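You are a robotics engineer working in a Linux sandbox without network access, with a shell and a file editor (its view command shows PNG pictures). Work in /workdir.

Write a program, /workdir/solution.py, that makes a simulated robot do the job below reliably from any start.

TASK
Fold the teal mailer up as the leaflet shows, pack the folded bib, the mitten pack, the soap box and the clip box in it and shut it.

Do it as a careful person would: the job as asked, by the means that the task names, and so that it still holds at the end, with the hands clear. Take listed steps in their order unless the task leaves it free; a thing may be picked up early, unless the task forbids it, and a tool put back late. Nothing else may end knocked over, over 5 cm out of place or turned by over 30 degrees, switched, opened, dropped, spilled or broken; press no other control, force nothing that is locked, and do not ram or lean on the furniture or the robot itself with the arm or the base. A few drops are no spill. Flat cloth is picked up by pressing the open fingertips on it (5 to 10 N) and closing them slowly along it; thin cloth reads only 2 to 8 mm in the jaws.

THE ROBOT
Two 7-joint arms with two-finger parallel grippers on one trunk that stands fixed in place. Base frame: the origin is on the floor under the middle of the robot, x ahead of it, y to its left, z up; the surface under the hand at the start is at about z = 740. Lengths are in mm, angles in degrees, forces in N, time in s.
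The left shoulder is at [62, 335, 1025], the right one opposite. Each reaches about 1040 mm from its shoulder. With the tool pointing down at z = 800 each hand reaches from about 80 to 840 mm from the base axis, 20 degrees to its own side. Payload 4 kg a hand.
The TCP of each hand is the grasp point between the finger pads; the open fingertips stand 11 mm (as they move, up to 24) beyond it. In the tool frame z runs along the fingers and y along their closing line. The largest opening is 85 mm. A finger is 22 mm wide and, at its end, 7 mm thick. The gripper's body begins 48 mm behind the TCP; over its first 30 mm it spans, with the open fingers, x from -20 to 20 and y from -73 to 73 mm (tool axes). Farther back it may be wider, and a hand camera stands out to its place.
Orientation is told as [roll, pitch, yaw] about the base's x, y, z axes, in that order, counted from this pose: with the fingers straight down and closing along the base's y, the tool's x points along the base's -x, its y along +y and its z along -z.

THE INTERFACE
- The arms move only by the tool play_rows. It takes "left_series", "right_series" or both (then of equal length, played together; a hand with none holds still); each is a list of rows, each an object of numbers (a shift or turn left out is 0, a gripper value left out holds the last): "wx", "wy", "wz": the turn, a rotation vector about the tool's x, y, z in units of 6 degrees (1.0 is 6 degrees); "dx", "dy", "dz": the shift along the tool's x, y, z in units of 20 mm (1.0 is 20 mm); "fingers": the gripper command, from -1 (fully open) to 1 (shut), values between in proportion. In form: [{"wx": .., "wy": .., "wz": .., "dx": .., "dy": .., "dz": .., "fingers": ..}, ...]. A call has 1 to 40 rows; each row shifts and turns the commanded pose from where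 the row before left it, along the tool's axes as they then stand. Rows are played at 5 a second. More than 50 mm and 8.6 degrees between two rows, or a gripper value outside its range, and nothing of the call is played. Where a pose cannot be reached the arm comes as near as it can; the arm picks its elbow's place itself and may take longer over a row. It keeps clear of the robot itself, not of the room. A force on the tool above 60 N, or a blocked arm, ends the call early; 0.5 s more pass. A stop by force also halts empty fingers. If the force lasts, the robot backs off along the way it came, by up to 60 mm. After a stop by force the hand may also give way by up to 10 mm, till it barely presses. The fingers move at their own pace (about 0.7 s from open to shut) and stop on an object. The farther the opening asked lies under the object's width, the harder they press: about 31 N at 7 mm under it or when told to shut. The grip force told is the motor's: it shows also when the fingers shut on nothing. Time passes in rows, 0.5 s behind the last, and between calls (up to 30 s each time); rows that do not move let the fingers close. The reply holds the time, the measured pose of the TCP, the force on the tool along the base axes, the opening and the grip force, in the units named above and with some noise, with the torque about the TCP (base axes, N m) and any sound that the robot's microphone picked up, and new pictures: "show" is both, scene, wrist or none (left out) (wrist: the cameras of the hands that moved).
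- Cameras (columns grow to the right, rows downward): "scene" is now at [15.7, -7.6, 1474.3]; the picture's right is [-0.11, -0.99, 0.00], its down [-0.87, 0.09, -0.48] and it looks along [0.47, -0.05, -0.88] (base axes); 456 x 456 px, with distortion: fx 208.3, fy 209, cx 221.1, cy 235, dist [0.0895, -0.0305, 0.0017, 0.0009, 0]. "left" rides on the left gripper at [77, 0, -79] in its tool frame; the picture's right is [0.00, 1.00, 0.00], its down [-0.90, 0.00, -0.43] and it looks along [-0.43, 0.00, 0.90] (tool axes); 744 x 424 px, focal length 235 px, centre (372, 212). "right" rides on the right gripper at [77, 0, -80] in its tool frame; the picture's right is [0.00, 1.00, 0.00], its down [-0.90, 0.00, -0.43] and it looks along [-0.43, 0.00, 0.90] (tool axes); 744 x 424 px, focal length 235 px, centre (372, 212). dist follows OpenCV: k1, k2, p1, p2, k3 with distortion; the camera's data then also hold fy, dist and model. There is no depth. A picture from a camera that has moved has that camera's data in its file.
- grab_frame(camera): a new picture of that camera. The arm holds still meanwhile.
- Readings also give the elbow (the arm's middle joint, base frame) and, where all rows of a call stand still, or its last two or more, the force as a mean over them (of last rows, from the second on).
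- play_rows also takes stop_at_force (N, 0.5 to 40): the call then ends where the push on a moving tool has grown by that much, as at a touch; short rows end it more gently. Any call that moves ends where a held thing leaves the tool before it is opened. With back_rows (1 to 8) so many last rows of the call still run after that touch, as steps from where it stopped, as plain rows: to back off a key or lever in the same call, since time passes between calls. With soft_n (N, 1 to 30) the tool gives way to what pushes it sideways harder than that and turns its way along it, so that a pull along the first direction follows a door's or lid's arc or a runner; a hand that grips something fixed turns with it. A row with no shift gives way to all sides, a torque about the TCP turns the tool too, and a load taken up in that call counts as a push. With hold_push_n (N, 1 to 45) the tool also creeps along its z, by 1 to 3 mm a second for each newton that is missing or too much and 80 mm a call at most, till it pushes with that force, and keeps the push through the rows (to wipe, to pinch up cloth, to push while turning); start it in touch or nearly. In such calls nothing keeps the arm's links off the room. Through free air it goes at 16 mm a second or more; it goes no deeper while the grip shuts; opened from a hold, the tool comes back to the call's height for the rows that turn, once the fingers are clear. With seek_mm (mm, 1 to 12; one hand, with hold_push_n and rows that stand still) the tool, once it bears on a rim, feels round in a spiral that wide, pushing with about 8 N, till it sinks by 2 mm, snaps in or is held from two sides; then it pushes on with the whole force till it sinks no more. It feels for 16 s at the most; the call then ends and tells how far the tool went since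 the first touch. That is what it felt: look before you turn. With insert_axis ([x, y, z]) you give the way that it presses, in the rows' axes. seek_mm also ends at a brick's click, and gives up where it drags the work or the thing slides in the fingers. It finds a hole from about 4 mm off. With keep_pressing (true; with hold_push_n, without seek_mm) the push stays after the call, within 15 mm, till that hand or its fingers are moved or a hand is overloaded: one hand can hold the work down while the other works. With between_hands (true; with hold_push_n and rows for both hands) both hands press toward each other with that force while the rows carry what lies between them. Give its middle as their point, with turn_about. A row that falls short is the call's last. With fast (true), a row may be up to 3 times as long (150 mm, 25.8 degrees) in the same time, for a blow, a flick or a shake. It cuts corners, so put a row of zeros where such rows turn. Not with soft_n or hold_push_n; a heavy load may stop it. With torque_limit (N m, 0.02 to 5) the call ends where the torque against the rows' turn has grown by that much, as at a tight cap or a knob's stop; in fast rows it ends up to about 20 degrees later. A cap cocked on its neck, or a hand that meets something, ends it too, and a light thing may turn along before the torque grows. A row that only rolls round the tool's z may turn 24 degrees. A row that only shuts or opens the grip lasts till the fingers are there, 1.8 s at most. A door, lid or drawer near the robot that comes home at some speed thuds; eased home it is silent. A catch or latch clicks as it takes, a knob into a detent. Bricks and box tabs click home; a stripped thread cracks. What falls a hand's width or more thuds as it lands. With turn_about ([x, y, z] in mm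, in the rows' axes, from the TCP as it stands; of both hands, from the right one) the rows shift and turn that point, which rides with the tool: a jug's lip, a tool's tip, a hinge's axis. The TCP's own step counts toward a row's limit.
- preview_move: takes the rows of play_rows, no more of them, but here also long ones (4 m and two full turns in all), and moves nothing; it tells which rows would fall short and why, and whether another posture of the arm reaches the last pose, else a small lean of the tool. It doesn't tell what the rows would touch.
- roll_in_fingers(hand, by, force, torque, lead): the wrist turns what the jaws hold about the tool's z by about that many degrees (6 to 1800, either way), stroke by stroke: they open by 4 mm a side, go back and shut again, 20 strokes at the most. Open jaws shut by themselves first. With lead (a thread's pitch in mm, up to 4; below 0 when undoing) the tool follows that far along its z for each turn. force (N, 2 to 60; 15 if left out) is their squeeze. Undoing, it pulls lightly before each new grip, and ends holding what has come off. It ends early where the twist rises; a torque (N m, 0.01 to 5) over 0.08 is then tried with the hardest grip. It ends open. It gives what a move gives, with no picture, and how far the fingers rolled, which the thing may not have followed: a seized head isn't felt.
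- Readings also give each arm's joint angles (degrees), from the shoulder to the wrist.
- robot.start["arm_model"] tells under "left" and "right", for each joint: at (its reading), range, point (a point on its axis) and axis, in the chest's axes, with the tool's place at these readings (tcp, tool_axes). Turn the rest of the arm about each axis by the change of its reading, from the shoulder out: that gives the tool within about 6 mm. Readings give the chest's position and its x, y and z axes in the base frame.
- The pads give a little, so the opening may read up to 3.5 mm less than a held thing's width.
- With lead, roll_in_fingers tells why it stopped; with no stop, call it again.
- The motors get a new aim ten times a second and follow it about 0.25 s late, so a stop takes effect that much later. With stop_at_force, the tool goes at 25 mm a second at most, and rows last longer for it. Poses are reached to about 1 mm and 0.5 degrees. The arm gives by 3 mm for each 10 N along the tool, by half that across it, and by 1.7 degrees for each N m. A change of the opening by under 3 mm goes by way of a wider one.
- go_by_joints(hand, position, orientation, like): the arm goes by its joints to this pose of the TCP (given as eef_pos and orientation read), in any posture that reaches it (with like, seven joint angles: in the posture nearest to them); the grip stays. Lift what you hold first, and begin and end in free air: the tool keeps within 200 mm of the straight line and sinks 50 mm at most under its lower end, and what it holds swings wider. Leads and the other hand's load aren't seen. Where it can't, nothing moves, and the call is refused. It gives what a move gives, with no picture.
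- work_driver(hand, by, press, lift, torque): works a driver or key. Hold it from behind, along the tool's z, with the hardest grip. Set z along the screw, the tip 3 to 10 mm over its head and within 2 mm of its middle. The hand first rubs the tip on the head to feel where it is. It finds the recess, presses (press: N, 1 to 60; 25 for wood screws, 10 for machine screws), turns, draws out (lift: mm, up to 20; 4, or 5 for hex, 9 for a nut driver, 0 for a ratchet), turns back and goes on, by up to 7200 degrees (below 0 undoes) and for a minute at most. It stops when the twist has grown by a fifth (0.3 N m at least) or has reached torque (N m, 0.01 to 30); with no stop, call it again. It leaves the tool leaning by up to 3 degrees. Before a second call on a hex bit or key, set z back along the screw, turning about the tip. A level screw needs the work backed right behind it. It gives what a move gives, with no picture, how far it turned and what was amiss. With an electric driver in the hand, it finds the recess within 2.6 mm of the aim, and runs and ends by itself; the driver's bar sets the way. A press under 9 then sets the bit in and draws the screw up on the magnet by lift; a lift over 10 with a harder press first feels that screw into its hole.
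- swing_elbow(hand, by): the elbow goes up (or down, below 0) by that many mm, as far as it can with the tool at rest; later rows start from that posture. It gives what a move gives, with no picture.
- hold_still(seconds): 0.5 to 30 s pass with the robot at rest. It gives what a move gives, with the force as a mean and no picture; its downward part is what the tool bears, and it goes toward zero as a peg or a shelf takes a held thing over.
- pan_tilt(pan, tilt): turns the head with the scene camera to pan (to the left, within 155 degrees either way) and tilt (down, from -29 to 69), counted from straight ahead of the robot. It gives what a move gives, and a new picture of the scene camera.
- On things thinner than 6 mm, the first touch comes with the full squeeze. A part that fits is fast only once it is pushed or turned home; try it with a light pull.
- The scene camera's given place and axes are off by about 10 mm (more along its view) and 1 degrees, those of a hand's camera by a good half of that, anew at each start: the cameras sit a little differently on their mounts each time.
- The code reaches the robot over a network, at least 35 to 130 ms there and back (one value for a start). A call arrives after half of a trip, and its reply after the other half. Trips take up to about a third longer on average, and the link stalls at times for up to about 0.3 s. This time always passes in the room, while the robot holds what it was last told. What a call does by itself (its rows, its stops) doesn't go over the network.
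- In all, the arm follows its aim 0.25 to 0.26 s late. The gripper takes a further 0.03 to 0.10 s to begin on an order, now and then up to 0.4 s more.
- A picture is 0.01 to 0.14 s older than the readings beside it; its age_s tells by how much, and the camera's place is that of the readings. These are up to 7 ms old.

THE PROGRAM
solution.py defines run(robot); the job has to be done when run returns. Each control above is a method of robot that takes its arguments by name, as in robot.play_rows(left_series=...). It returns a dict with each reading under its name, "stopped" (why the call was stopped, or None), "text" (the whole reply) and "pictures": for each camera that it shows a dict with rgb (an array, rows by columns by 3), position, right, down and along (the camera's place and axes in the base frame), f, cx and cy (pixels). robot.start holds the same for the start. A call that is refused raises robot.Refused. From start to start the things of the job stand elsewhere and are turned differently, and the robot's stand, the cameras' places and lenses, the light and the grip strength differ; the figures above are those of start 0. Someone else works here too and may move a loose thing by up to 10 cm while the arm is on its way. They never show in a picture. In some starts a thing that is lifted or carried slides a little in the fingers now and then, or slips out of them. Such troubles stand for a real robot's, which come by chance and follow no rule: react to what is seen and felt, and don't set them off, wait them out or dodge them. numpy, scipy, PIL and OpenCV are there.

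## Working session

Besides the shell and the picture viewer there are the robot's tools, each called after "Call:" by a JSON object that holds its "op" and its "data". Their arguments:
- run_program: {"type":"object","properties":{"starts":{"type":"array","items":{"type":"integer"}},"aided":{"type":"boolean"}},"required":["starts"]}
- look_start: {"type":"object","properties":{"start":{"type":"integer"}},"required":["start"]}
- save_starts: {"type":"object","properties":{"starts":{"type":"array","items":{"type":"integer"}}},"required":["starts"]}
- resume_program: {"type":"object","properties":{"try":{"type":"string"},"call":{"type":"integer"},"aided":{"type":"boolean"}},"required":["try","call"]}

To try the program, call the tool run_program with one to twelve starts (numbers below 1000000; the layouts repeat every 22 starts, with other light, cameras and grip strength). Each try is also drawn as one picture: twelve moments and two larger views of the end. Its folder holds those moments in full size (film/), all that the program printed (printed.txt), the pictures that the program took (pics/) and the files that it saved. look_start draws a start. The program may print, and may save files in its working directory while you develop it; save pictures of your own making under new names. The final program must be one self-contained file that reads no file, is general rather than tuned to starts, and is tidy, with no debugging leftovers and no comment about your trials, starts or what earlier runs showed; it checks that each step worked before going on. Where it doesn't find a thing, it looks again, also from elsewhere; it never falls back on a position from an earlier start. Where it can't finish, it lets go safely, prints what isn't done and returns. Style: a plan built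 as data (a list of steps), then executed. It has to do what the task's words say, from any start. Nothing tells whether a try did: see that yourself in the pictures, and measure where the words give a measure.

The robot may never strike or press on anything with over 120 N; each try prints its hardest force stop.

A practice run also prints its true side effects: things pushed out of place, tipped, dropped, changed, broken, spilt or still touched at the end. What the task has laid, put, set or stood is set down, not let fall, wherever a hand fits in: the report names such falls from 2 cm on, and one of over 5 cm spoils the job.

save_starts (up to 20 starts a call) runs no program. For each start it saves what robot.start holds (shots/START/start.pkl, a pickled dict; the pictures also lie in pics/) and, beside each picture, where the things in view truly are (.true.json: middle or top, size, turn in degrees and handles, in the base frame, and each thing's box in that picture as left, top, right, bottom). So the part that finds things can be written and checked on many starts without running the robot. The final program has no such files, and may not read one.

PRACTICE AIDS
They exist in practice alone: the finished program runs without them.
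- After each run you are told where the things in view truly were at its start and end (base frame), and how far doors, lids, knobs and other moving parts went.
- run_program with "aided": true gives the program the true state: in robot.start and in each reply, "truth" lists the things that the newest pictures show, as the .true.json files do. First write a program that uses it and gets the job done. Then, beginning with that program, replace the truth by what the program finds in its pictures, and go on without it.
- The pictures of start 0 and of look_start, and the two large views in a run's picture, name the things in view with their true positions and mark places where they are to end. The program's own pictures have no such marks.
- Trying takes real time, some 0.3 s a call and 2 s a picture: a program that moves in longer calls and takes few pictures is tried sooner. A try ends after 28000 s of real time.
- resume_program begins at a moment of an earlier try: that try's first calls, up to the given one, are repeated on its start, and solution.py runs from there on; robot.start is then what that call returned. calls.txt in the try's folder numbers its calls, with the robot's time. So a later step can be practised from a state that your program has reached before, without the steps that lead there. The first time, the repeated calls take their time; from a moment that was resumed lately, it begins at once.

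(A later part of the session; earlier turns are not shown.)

```bash
cd /workdir; ls; ls runs | tail -5; cat dev/lib.py
```

```text
dev
pics
runs
shots
solution.py
start0
033_start20
034_start20
035_start20
036_start20
037_start20
import numpy as np, pickle, re
from scipy.spatial.transform import Rotation as Rot
R0 = np.diag([-1.0, 1.0, -1.0])
HANDS=('left','right')
ARM_MODEL={'left': {'at': [-0.33, 15.91, -32.97, 84.52, 8.66, 82.13, 147.18], 'range': [[-175.0, 175.0], [-126.0, 126.0], [-175.0, 175.0], [2.0, 145.0], [-175.0, 175.0], [-117.0, 117.0], [-175.0, 175.0]], 'point': [[60.0, 330.0, -128.4], [60.0, 335.4, 0.0], [117.6, 342.1, 202.3], [171.9, 337.0, 405.6], [342.1, 219.7, 378.0], [430.2, 162.7, 363.5], [430.1, 162.6, 196.0]], 'axis': [[0.0, 0.0, -1.0], [-0.0057, 1.0, 0.0], [0.2741, 0.0016, 0.9617], [0.5186, 0.8419, -0.1492], [0.8324, -0.537, -0.137], [0.5421, 0.8403, 0.0], [0.0, 0.0001, -1.0]], 'slides': [False, False, False, False, False, False, False], 'tcp': [430.1, 162.6, 54.0], 'tool_axes': [[-1.0, 0.0001, 0.0], [0.0001, 1.0, 0.0001], [0.0, 0.0001, -1.0]]}, 'right': {'at': [-28.29, 29.45, -64.08, 83.18, 26.46, 83.59, 144.27], 'range': [[-175.0, 175.0], [-126.0, 126.0], [-175.0, 175.0], [2.0, 145.0], [-175.0, 175.0], [-117.0, 117.0], [-175.0, 175.0]], 'point': [[60.0, -330.0, -128.4], [57.5, -334.7, 0.0], [145.5, -389.4, 183.2], [233.5, -433.6, 369.2], [398.7, -308.0, 349.1], [484.2, -246.4, 337.5], [484.4, -246.2, 170.0]], 'axis': [[0.0, 0.0, 1.0], [0.474, 0.8805, 0.0], [-0.4329, 0.233, -0.8708], [-0.4825, 0.7561, 0.4422], [-0.8075, -0.5796, 0.11], [-0.5832, 0.8123, -0.0008], [-0.0018, -0.0003, 1.0]], 'slides': [False, False, False, False, False, False, False], 'tcp': [484.6, -246.2, 28.0], 'tool_axes': [[-1.0, 0.0011, -0.0018], [0.0011, 1.0, 0.0003], [0.0018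, 0.0003, -1.0]]}}
def unit(v):
    v=np.asarray(v,float); return v/np.linalg.norm(v)
def tip_len(w):
    return 11+np.sqrt(57.5**2-(37-(85.4-w)/2)**2)-44
def frame(z, x):
    """tool axes: z along fingers, x (camera side) as near to x as can be"""
    z=unit(z); x=np.asarray(x,float); x=unit(x-z*(x@z))
    return np.column_stack([x,np.cross(z,x),z])
def lean(az, tilt, cam):
    """hand body leans toward azimuth az by tilt; camera toward azimuth cam (before leaning)"""
    a=np.radians(az); c=np.radians(cam)
    R=frame([0,0,-1],[np.cos(c),np.sin(c),0])
    return Rot.from_rotvec(np.radians(tilt)*np.array([-np.sin(a),np.cos(a),0])).as_matrix()@R
CH=np.array([0,0,1024.8])
def rodr(a,t):
    K=np.array([[0,-a[2],a[1]],[a[2],0,-a[0]],[-a[1],a[0],0]]); return np.eye(3)+np.sin(t)*K+(1-np.cos(t))*K@K
class Arm:
    def __init__(s,m):
        s.at=np.array(m['at']); s.rng=np.array(m['range']); s.P=np.array(m['point'])+CH
        s.A=np.array(m['axis']); s.A/=np.linalg.norm(s.A,axis=1)[:,None]
        s.tcp=np.array(m['tcp'])+CH; s.R=Rot.from_matrix(np.array(m['tool_axes']).T).as_matrix()
    def fk(s,q):
        R=np.eye(3); t=np.zeros(3); P=[]; A=[]
        for i in range(7):
            P.append(R@s.P[i]+t); A.append(R@s.A[i])
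            Q=rodr(s.A[i],np.radians(q[i]-s.at[i])); t=t+R@(s.P[i]-Q@s.P[i]); R=R@Q
        return R@s.tcp+t,R@s.R,np.array(P),np.array(A)
    def ik(s,p,R,q,it=60,ref=None):
        q=np.array(q,float)
        for _ in range(it):
            x,S,P,A=s.fk(q)
            e=np.r_[(p-x)/300,Rot.from_matrix(R@S.T).as_rotvec()]
            J=np.vstack([np.cross(A,x-P).T/300,A.T])
            Ji=J.T@np.linalg.inv(J@J.T+1e-3*np.eye(6)); d=Ji@e
            if ref is not None: d+=0.1*(np.eye(7)-Ji@J)@np.radians(ref-q)
            d*=min(1,0.3/max(abs(d).max(),1e-9))
            q=np.clip(q+np.degrees(d),s.rng[:,0],s.rng[:,1])
            if ref is None and abs(e).max()<1e-4: break
        x,S,P,A=s.fk(q)
        return q,np.linalg.norm(p-x),np.degrees(np.linalg.norm(Rot.from_matrix(R@S.T).as_rotvec()))
SEED={'left':np.array([10,45,-30,80,20,70,0.]),'right':np.array([10,45,-30,80,20,70,0.])}
def posture(arm,h,p,R):
    best=None
    for j7 in (0,-120,120):
        q=SEED[h].copy(); q[6]=j7
        q,ep,ea=arm.ik(p,R,q)
        c=ep+ea*5+max(0,abs(q[6])-160)+abs(q[2]+30)*0.05
        if best is None or c<best[0]: best=(c,q,ep,ea)
    return best[1:]
class Bot:
    def __init__(s, robot):
        s.robot=robot; s.r=robot.start
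        s.cmd={h:s.meas(h) for h in HANDS}
        s.w={h:(s.r[h+'_width'] if s.r[h+'_width']>2 else 0) for h in HANDS}
        s.O=np.array([0,0,740.]); s.B=np.eye(3); s.n=0; s.strict=True; s.log=True; s.joints=False
        s.arm={h:Arm(ARM_MODEL[h]) for h in HANDS}
    def meas(s,h):
        r=s.r
        return np.array(r[h+'_eef_pos'], float), Rot.from_euler('xyz', r[h+'_orientation'], degrees=True).as_matrix() @ R0
    def setbox(s,x,y,yaw):
        s.O=np.array([x,y,740.]); s.B=Rot.from_euler('z',yaw,degrees=True).as_matrix()
    def truthbox(s):
        if not any(t['name']=='teal mailer' for t in s.r.get('truth',[])): s.see()
        for t in s.r['truth']:
            if t['name']=='teal mailer': s.setbox(t['centre'][0],t['centre'][1],t['yaw'])
    def tip(s,h):
        p,R=s.meas(h)
        return s.B.T@(p+R[:,2]*tip_len(max(0,s.r[h+'_width']))-s.O)
    def force(s,h): return s.B.T@np.array(s.r[h+'_wrist_force'])
    def rows(s,h,wps):
        """wps: (tip in box frame, R in box frame or None, width or None, speed mm/row)"""
        p,R=s.cmd[h]; w=s.w[h]; out=[]
        for wp in wps:
            wp=list(wp)+[None]*(4-len(wp))
            t,S,w2,sp=wp
            S=R if S is None else s.B@S
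            w2=w if w2 is None else w2
            sp=sp or 30
            t0=p+R[:,2]*tip_len(w)
            t1=t0 if t is None else s.O+s.B@np.array(t,float)
            rv=Rot.from_matrix(R.T@S).as_rotvec()
            n=int(max(1,np.ceil(np.linalg.norm(t1-t0)/sp-1e-6),np.ceil(np.degrees(np.linalg.norm(rv))/8), np.ceil(abs(w2-w)/25)))
            Ra=R; wa=w
            for i in range(1,n+1):
                Ri=Ra@Rot.from_rotvec(rv*i/n).as_matrix(); wi=wa+(w2-wa)*i/n
                pi=t0+(t1-t0)*i/n-Ri[:,2]*tip_len(wi)
                out.append((pi,Ri,wi)); p,R,w=pi,Ri,wi
        return out
    def go(s,left=None,right=None,tag='',again=True,**kw):
        ser={h:s.rows(h,w) for h,w in (('left',left),('right',right)) if w}
        n=max(len(v) for v in ser.values())
        for h in ser: ser[h]+= [ser[h][-1]]*(n-len(ser[h]))
        show=kw.pop('show','none')
        for k in range(0,n,40):
            args={}
            for h in ser:
                p,R=s.cmd[h]; rows=[]
                for (q,S,w) in ser[h][k:k+40]:
                    d=R.T@(q-p)/20; a=np.degrees(Rot.from_matrix(R.T@S).as_rotvec())/6
                    row=dict(dx=d[0],dy=d[1],dz=d[2],wx=a[0],wy=a[1],wz=a[2])
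                    if w!=s.w[h]: row['fingers']=float(np.clip(1-2*w/85,-1,1))
                    rows.append(row); p,R=q,S; s.w[h]=w
                s.cmd[h]=(p,R); args[h+'_series']=rows
            s.r=s.robot.play_rows(**args,show=(show if k+40>=n else 'none'),**kw); s.n+=1
            if s.r['stopped'] and 'left the tool' in s.r['text'] and again:
                for h in ser: s.cmd[h]=s.meas(h)
                return s.go(left=left,right=right,tag=tag,again=False,show=show,**kw)
            if 'out of reach' in s.r['text'] and s.strict: raise RuntimeError(s.extra())
            if s.r['stopped']:
                for h in ser:
                    s.cmd[h]=s.meas(h)
                    if s.w[h]==0 and s.r[h+'_width']>1: s.w[h]=s.r[h+'_width']
                break
        for h in ser:
            p,R=s.meas(h); q,S=s.cmd[h]
            e=s.B.T@(p-q); ea=np.degrees(np.linalg.norm(Rot.from_matrix(R.T@S).as_rotvec()))
            if s.log: print(f"{s.n} {tag} {h[0]} tip{np.round(s.tip(h),1)} e{np.round(e,1)} {ea:.1f} F{np.round(s.force(h),1)} w{s.r[h+'_width']}"+(f" oF{np.round(s.force(HANDS[h=='left']),1)}" if len(ser)==1 else ''), f"j{np.round(s.r[h+'_joint angles']).astype(int)}" if s.joints else '', s.extra())
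            elif s.r['stopped'] and 'stop_at_force' not in kw: print(s.n,'STOP',h,s.extra())
            if np.linalg.norm(e)>2+np.linalg.norm(s.force(h))/1.2 or ea>4 or 'hold_push_n' in kw or 'soft_n' in kw: s.cmd[h]=(p,R)
        return s.r
    def jump(s,h,t,S,w=None):
        if w is not None and w!=s.w[h]:
            lg=s.log; s.log=False; s.go(**{h:[(None,None,w)]}); s.log=lg
        R=s.B@S; p=s.O+s.B@np.array(t,float)-R[:,2]*tip_len(s.w[h])
        q,ep,ea=posture(s.arm[h],h,p,R)
        o=Rot.from_matrix(R@R0).as_euler('xyz',degrees=True)
        s.r=s.robot.go_by_joints(hand=h,position=[float(v) for v in p],orientation=[float(v) for v in o],like=[float(v) for v in q]); s.n+=1
        s.cmd[h]=s.meas(h)
        if s.log or ep>1: print(s.n,'jump',h,np.round(s.tip(h),1),np.round(q),round(ep,1),np.round(s.r[h+'_joint angles']),s.extra())
    def extra(s):
        return ' | '.join(l for l in s.r['text'].split('\n') if not re.match(r'(stopped in row \d+ \(\w+ hand\): the force on the tool changed|left_|right_|time_s|chest|head|left joints|right joints)',l))[:200]
    def see(s,tag='',cam='scene'):
        s.r={**s.r,**s.robot.grab_frame(camera=cam)}; s.n+=1
        s.angles(tag)
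    def angles(s,tag=''):
        ab=lambda n:''.join(w[0] for w in n.split()[2:]).upper().replace('WT','T')
        T=s.r.get('truth',[])
        m=[t for t in T if t['name']=='teal mailer']
        print('   ',s.n,tag,('%d,%d,%d y%d t%d'%(*m[0]['centre'],m[0]['yaw'],m[0]['tilt'])) if m else '',' '.join(f"{ab(t['name'])}={t['now']:.0f}" for t in sorted(T,key=lambda t:t['name']) if 'now' in t and abs(t['now'])>0.6))
np.set_printoptions(suppress=True)
def ang(b,name):
    for t in b.r.get('truth',[]):
        if t['name']=='teal mailer '+name: return t['now']
def mf(b,h):
    return b.B.T@np.array(b.r.get(h+'_mean force',b.r[h+'_wrist_force']))
def hold(b,h,u,v,n=25,z=14):
    b.go(**{h:[((u,v,z),)]})
    b.go(**{h:[((u,v,-10),None,None,2)]},stop_at_force=6)
    ax=b.cmd[h][1].T@np.array([0,0,-1.])
    b.go(**{h:[(None,)]*6},hold_push_n=n,keep_pressing=True,insert_axis=[float(a) for a in ax])
def up(b,h,z):
    for _ in range(2):
        t=b.tip(h); b.go(**{h:[((t[0],t[1],z),)]})
        if not b.r['stopped']: break
def front_path(u,R,a0,a1,r=46,step=6,half=11):
    """tip waypoints pushing the front wall from a0 to a1"""
    z=R[:,2]; al=np.arctan2(z[1],-z[2]); out=[]
    n=np.array([0,np.cos(al),np.sin(al)])
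    cs=[sx*11*R[:,0]+sy*7.5*R[:,1] for sx in(-1,1) for sy in(-1,1)]
    for a in np.linspace(a0,a1,int(abs(a1-a0)/step)+2):
        A=np.radians(a); e=np.array([0,-np.cos(A),np.sin(A)]); N=np.array([0,np.sin(A),np.cos(A)])
        H=np.array([u,-60.5,1.35])-1.35*N
        if A<np.pi/2-al: p=H+62*e+(62-r)*np.array([0,np.sin(al),-np.cos(al)])-n*max(c@n for c in cs)
        else: p=H+r*e-max(cs,key=lambda c:c@N)*[0,1,1]
        out.append((p,R,None,8))
    return out
def rotm(axis,deg): return Rot.from_rotvec(unit(axis)*np.radians(deg)).as_matrix()
def arc(H,axis,t0,R0_,a0,a1,step=6,w=None):
    """waypoints of a tool pose (given at angle 0) turned about a hinge"""
    H=np.array(H,float); out=[]
    for a in np.linspace(a0,a1,int(abs(a1-a0)/step)+2)[1:]:
        Q=rotm(axis,a); out.append((H+Q@(np.array(t0,float)-H),Q@R0_,w,20))
    return out
def campose(u,v,z,cam,tilt=25):
    R=lean(0,0,cam)@rotm((0,1,0),tilt)
    return np.array([u,v,z])-R@np.array([77,0,-79-11]),R
```

```bash
cd /workdir; cat dev/model.py dev/paths.py dev/seq.py dev/mk.sh; cat dev/geo.py
```

```text
# ---- the mailer, in its own frame: u to the right, v to the back, origin in the middle of the base
CARD=2.7
def both(half): return half+[(-u,v) for u,v in half[::-1]]
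PANELS={  # name: parent, point on the crease, crease axis, outline when flat
 'base':(None,(0,0),(1,0),both([(103.5,-60.5),(103.5,60.5)])),
 'front':('base',(0,-60.5),(-1,0),both([(11,-123),(100.7,-123),(100.7,-60.5)])),
 'back':('base',(0,60.5),(1,0),both([(100.7,60.5),(100.7,124)])),
 'lid':('back',(0,124),(1,0),both([(92.4,124),(92.4,241.3)])),
 'tuck':('lid',(0,241.3),(1,0),both([(87.3,241.3),(87.3,276),(85.6,284.4),(80.9,291.6),(73.7,296.3),(65.3,298)])),
}
for side,s in (('right',1),('left',-1)):
    for name,parent,u,outline in (
      ('front ear','front',100.7,[(100.7,-121),(131.5,-119),(156.1,-105.5),(156.1,-67.5),(152.5,-63.5),(100.7,-63.5)]),
      ('back ear','back',100.7,[(100.7,63.5),(152.5,63.5),(156.1,67.5),(156.1,106.3),(131.5,119.7),(100.7,122)]),
      ('outer','base',103.5,[(103.5,-61.7),(166.7,-61.7),(166.7,61.7),(103.5,61.7)]),
      ('top',side+' outer',166.7,[(166.7,-57.3),(173.7,-57.3),(173.7,57.3),(166.7,57.3)]),
      ('inner',side+' top',173.7,[(173.7,-57),(233.8,-54.3),(233.8,54.3),(173.7,57)]),
      ('wing','lid',92.4,[(92.4,127),(100,127.5),(110,132),(120,139),(130,149.5),(138,161),(145.8,177),(145.8,215.5),(92.4,234)])):
        PANELS[side+' '+name]=(parent,(s*u,0),(0,-s),[(s*a,b) for a,b in outline[::s]])
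def placed(angles):
    """rotation and shift of each panel for these crease angles"""
    out={}
    for name,(parent,point,axis,_) in PANELS.items():
        R,t=out.get(parent,(np.eye(3),np.zeros(3)))
        Q=Rot.from_rotvec(np.radians(angles.get(name,0))*np.r_[axis,0]).as_matrix(); H=np.r_[point,CARD/2]
        out[name]=(R@Q,t+R@(H-Q@H))
    return out
def support(R,n,w=0):
    """the fingertip corner that leads along n, from the middle between the tips"""
    return max((sx*11*R[:,0]+sy*(w/2+7)*R[:,1] for sx in(-1,1) for sy in(-1,1)),key=lambda c:c@n)
def lead(R,n,w=0): return support(R,n,w)@n
def on_panel(name,angles,point,R):
    """where the shut fingertip stands when it bears on the outer face of a panel at this point of the flat blank"""
    Q,t=placed(angles)[name]; n=Q[:,2]
    return Q@np.r_[point,0]+t-n*lead(R,n)
def mix(a,xs,ys): return float(np.interp(a,xs,ys))
def mirror(wps,s):
    if s>0: return wps
    M=np.diag([-1.,1,1])
    return [(None if w[0] is None else M@np.array(w[0],float),*[(None if x is None else M@x@np.diag([1.,-1,1])) for x in w[1:2]],*w[2:]) for w in wps]
def back_ear(a,bw=90):
    K=[-15,40,80,120,150]
    R=lean(mix(a,K,[12,-10,-35,-60,-75]),mix(a,K,[52,52,44,33,31]),mix(a,K,[195,205,215,225,230]))
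    return on_panel('right back ear',{'back':bw,'right back ear':a},(143,60.5+mix(a,[50,120],[22,38])),R),R
def front_ear(a,fw=88):
    R=lean(0,0,mix(a,[60,160],[200,250]))
    return on_panel('right front ear',{'front':fw,'right front ear':a},(143,-60.5-38),R),R
def lid_push(a):
    R=lean(mix(a,[40,70],[-8,0]),mix(a,[110,135],[45,30]),90); Q,t=placed({'back':a})['tuck']
    if a<90:
        E=Q@[45,298,0]+t; return E+[-14,mix(a,[36,44],[24,14]),-24],R
    return on_panel('tuck',{'back':a},(35,mix(a,[105,135],[272,110])),R),R
def steps(a0,a1,step): return np.linspace(a0,a1,int(np.ceil(abs(a1-a0)/step))+1)
def clamp(a,u=80,d=16,w=50):
    """open jaws, leaning toward the robot, the lower finger under the front edge, which is raised by a about the back crease"""
    R=lean(-90,30,180)
    E=np.array([u,60.5,1.35])+rotm((-1,0,0),a)@[0,-183.5,0]
    return E+R[:,2]*d+np.array([0,np.cos(np.radians(30)),0.5])*(w/2-1),R,w,12
def wall_grip(u,base,wall,r=39,lift=(0,0,0),cam=180):
    """the tool on the front wall, with the base raised about the back crease and the wall at this angle from the table"""
    H=np.array([u,60.5,1.35])+rotm((-1,0,0),base)@[0,-121,0]
    return H+rotm((-1,0,0),wall)@[0,-r,0]+lift,lean(-90,90-wall,cam)
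def flap_push(a,v=-28):
    """shut finger under the side flap, a degrees round the side crease"""
    R=lean(0,mix(a,[20,80],[50,25]),-90); A=np.radians(a); n=np.array([-np.sin(A),0,np.cos(A)])
    return np.array([103.5,v,1.35])+mix(a,[8,30],[120,110])*np.array([np.cos(A),0,np.sin(A)])-n*lead(R,n),R
def straddle(inner,outer,z,v=0):
    """open jaws across the side wall; the faces of the pads stand at these u"""
    return np.array([(inner+outer)/2,v,z]),lean(0,0,-90),outer-inner,6
def front_push(a,u=-20):
    R=lean(0,15,180); Q,t=placed({'front':a})['front']
    if a<90:
        E=Q@[u,-123,0]+t; return np.array([u,E[1]-9,mix(a,[50,90],[42,52])]),R
    return on_panel('front',{'front':a},(u,-60.5-48),R),R
def roll_down(a,outer=106):
    A=np.radians(a); return straddle(96.5-52*np.cos(A)-1.35*np.sin(A),outer,64-52*np.sin(A)+1.35*np.cos(A))
def wing(a):
    K=[-15,60,110,150]
    R=lean(mix(a,K,[20,0,-45,-80]),mix(a,K,[28,28,22,20]),mix(a,K,[195,205,220,240]))
    ang={'back':mix(a,[60,130],[90,86]),'lid':mix(a,[-10,10,90,150],[0,6,0,-7]),'right wing':a}
    return on_panel('right wing',ang,(92.4+41,124+68),R),R
def wing_ang(a): return {'back':mix(a,[60,130],[90,86]),'lid':mix(a,[-10,10,90,150],[0,6,0,-7]),'right wing':a}
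def tuck_press(a,bw=86,u=20):
    R=lean(0,0,270); Q,t=placed({'back':bw,'tuck':a})['tuck']
    E=Q@[u,298,1.35]+t
    if a<=90: return E+[0,0,1.35*np.sin(np.radians(a))],R
    return Q@[u,298-11,0]+t+[0,-11,0],R
def close_lid(lam,tuck=None,w=85,u=35,bw=88):
    r=mix(lam,[50,80],[65,90])
    T=placed({'back':bw,'lid':180-bw-lam,'tuck':tuck or 90}); Q,t=T['lid']; P=Q@[u,124+r,0]+t
    if tuck is not None:
        Q,t=T['tuck']; a=Q@[u,241.3,0]+t; e=Q@[u,298,0]+t
        f=e if e[2]>P[2] else a+(e-a)*(a[2]-P[2])/(a[2]-e[2])
        w=min(85,P[1]-f[1])
    return P-[0,w/2,0],lean(0,0,180),w,8
def wall_pin():
    R=lean(0,30,0); return np.array([104.85,-12,65.9])+R[:,0]*5,R
def dwell(b,h,s):
    while s>0: b.robot.hold_still(seconds=min(30,s)); s-=30; b.n+=1
    b.go(**{h:[(None,)]})
def sg(h): return 1 if h=='right' else -1
def oth(h): return HANDS[h=='left']
def ears(b,h):
    M=lambda w:mirror(w,sg(h)); go=lambda w,**k:b.go(**{h:M(w)},**k)
    t,R=back_ear(-40); t=t+[0,18,0]; b.joints=False
    b.jump(h,*M([(t+[70,0,90],R)])[0],0)
    go([(t+[40,0,5],R),(t,R)]); b.see('at ear'); a0=-40
    for a in (60,163):
        go([back_ear(x) for x in steps(a0,a,8)]); b.see(f'ear {a}'); a0=a
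    dwell(b,h,15); b.see('held'); b.log=False
    go([back_ear(x) for x in steps(a0,85,8)]); t=back_ear(85)[0]
    go([(t+[20,-20,90],)]); b.see('free')
    t,R=front_ear(-32)
    b.jump(h,*M([(t+[0,0,90],R)])[0],0); b.joints=False; b.log=True
    go([(t,R)]+[front_ear(x) for x in steps(-32,150,8)]); b.see('ear')
    dwell(b,h,15); b.see('held')
    go([front_ear(x) for x in steps(150,75,8)]+[(front_ear(75)[0]+[10,0,90],)]); b.see('free')
def grip_front(b,h,u=75):
    s=sg(h); R=lean(0,0,0 if s>0 else 180)
    b.jump(h,(s*u,-61,120),R,36)
    b.go(**{h:[((s*u,-60.5,38),)]}); b.go(**{h:[(None,None,0),(None,),(None,),(None,)]}); b.see('gripped')
def front_pose(h,pitch=0,u=75):
    s=sg(h); Q=rotm((-1,0,0),pitch); H=np.array([0,60.5,1.35])
    return H+Q@(np.array([s*u,-60.5,38])-H),Q@lean(0,0,0 if s>0 else 180),None,8
def release(b,h,w=36,z=130):
    b.go(**{h:[(None,None,w),(None,),(None,)]}); up(b,h,z)
def flap(b,h):
    M=lambda w:mirror(w,sg(h)); go=lambda w,**k:b.go(**{h:M(w)},**k); o=oth(h)
    t,R=flap_push(7)
    b.jump(h,*M([(t+[40,0,90],R)])[0],0)
    b.go(**{o:[front_pose(o,15)]}); b.see('lifted')
    go([(t+[35,0,0],R),(t,R,None,10)]); b.see('under')
    go([flap_push(a) for a in steps(7,22,5)]); b.go(**{o:[front_pose(o)]}); b.see('lowered')
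    go([flap_push(a) for a in steps(22,102,5)]); b.see('102')
    go([flap_push(a) for a in steps(102,50,5)]+[(flap_push(50)[0]+[40,0,10],),(flap_push(50)[0]+[60,0,80],)]); b.see('free')
def upright(b,h):
    M=lambda w:mirror(w,sg(h)); go=lambda w,**k:b.go(**{h:M(w)},**k); R=lean(0,20,180)
    b.jump(h,*M([((230,60,260),R)])[0],0)
    go([((200,170,230),),((70,170,205),)]); b.see('behind')
    go([((70,100,215),),((70,50,220),None,None,8)]); b.see('pushed')
    go([((70,110,220),),((230,110,240),)]); b.see('free')
def mover(b,h):
    M=lambda w:mirror(w,sg(h))
    return (lambda w,**k:b.go(**{h:M(w)},**k)),(lambda t,R,w:b.jump(h,*M([(t,R)])[0],w))
def roll(b,h):
    go,jump=mover(b,h)
    jump(*straddle(230,280,150)[:3])
    go([straddle(230,280,75)[:3],straddle(170,220,75)[:3],straddle(130,180,100)[:3]])
    go([straddle(*p) for p in ((90,140,105),(65,115,90),(58,108,70),(58,108,50))]); b.see('half')
    go([roll_down(a) for a in (40,50,60,70)]); b.see('70')
    go([straddle(88,106,12),straddle(95,105,12),(None,),(None,None,0),(None,),(None,),(None,)]); b.see('shut')
def grip_wall(b,h):
    go,jump=mover(b,h)
    go([(None,None,30),(None,),((100,0,30),),((100,-25,30),)]); go([(None,None,0),(None,),(None,),(None,)])
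def fold_wing(b,h):
    go,jump=mover(b,h); t,R=wing(-25); t=t+[0,12,0]
    jump(t+[70,0,80],R,0); go([(t+[40,0,5],R),(t,R)]); b.see('at wing'); a0=-20
    for a in (60,150):
        go([wing(x) for x in steps(a0,a,8)]); b.see(f'wing {a}'); a0=a
    dwell(b,h,15); b.see('held')
    go([wing(x) for x in steps(150,75,8)]+[(wing(75)[0]+[50,-10,60],)]); b.see('free')
def pin_wall(b,h):
    go,jump=mover(b,h); t,R=wall_pin()
    jump(t+[40,0,80],R,40); go([(t+[0,0,12],)]); go([(t+[0,0,-10],None,None,2)],stop_at_force=6)
    ax=b.cmd[h][1].T@np.array([0,0,-1.])
    b.go(**{h:[(None,)]*6},hold_push_n=20,keep_pressing=True,insert_axis=[float(a) for a in ax]); b.see('pinned')
#!/bin/bash
cd /workdir; cat dev/lib.py dev/model.py dev/paths.py dev/seq.py - > solution.py
import cv2
from PIL import Image
exec(open('/workdir/dev/ikt.py').read()); exec(open('/workdir/dev/model.py').read())
def prism(poly,hx,step=2.5):
    poly=np.array(poly,float); pts=[]
    for a,b in zip(poly,np.roll(poly,-1,0)):
        for t in np.linspace(0,1,int(np.linalg.norm(b-a)/step)+2): pts.append(a+(b-a)*t)
    pts=np.array(pts); return np.concatenate([np.c_[np.full(len(pts),x),pts] for x in np.linspace(-hx,hx,5)])
_G={}
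def gripper(w):
    """points, measured from the middle between the fingertips, tool axes"""
    w=round(w)
    if w in _G: return _G[w]
    g=w/2; L=tip_len(w); k=(85-w)/85; parts={}
    dy=69-7*k; dz=-(98-10*k)
    f=[prism([(g,0),(g+7,0),(g+8,-37),(g,-37)],11),prism([(g+7,-8),(g+31.5,-48),(g+31.5,-56),(g+2,-50),(g+7,-37)],13.5),
       prism([(g+31.5,-50),(dy+2,dz+5),(dy,dz-6),(37,-L-88)],13.5),prism([(g+2,-42),(g+13,-42),(19,-L-78),(7,-L-78)],19.5)]
    parts['tip']=np.concatenate([f[0],f[0]*[1,-1,1]]); F=np.concatenate(f[1:]); parts['link']=np.concatenate([F,F*[1,-1,1]])
    a=np.radians(np.arange(0,360,8)); parts['body']=np.concatenate([np.c_[r*np.cos(a),r*np.sin(a),np.full(len(a),-L-z)] for z,r in [(z,38.5) for z in range(78,150,5)]+[(z,47) for z in range(150,330,10)]])
    parts['cam']=prism([(-22,-70-L),(22,-70-L),(22,-115-L),(-22,-115-L)],22)+[77,0,0]
    parts['block']=prism([(-20,-72-L),(20,-72-L),(20,-150-L),(-20,-150-L)],10)+[-46,0,0]
    _G[w]=parts; return parts
def cloud(t,R,w): return {k:np.array(t,float)+v@R.T for k,v in gripper(w).items()}
def pdist(P,name,T):
    R,t=T[name]; Q=(P-t)@R; poly=np.array(PANELS[name][3],float); a=poly; b=np.roll(poly,-1,0); d=b-a
    rel=Q[:,None,:2]-a; s=np.clip((rel*d).sum(2)/(d*d).sum(1),0,1); e=np.linalg.norm(rel-s[...,None]*d,axis=2).min(1)
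    cr=d[:,0]*rel[...,1]-d[:,1]*rel[...,0]; inside=(cr>=-1e-6).all(1)|(cr<=1e-6).all(1)
    return (np.hypot(np.where(inside,0,e),Q[:,2]-1.35)-1.35).min()
def clear(t,R,w,ang,lim=8,other=None):
    C=cloud(t,R,w); T=placed(ang); out=[]
    for k,P in C.items():
        if P[:,2].min()<lim: out.append(f'{k}/table {P[:,2].min():.0f}')
        for n in PANELS:
            d=pdist(P,n,T)
            if d<lim: out.append(f'{k}/{n} {d:.0f}')
    if other is not None:
        from scipy.spatial import cKDTree
        d=cKDTree(np.concatenate(list(cloud(*other).values()))).query(np.concatenate(list(C.values())))[0].min()
        if d<40: out.append(f'HAND {d:.0f}')
    return ', '.join(out)
def reach(h,t,R,w,O=(510,0)):
    p,S=world(t,R,O=O,w=w); q,ep,ea=posture(Arm(ARM_MODEL[h]),h,p,S); sh=np.array([62,335*(1 if h=='left' else -1),1025])
    return f'd{np.linalg.norm(p-309*S[:,2]-sh):.0f} j6 {q[5]:.0f} j7 {q[6]:.0f}'+(f' MISS {ep:.0f} {ea:.0f}' if ep>1 or ea>1 else '')
def draw(frames,file='/workdir/pics/a.png',s=1.0):
    rows=[]
    for hands,ang in frames:
        T=placed(ang); ims=[]
        for ax,org in (((0,2),(260,270)),((1,2),(200,270)),((0,1),(260,200))):
            im=np.full((int(340*s),int(520*s),3),255,'u1'); px=lambda P:np.c_[org[0]+P[:,ax[0]],org[1]-P[:,ax[1]]]*s
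            for (t,R,w),col in zip(hands,((90,90,90),(200,120,120))):
                for P in cloud(t,R,w).values():
                    q=px(P).astype(int); ok=(q>=0).all(1)&(q[:,0]<im.shape[1])&(q[:,1]<im.shape[0]); im[q[ok,1],q[ok,0]]=col
            for n in PANELS:
                P=np.c_[PANELS[n][3],np.full(len(PANELS[n][3]),1.35)]@T[n][0].T+T[n][1]; cv2.polylines(im,[px(P).astype('i4')],True,(0,140,140),1)
            ims.append(im)
        rows.append(np.hstack(ims))
    Image.fromarray(np.vstack(rows)).save(file)
```

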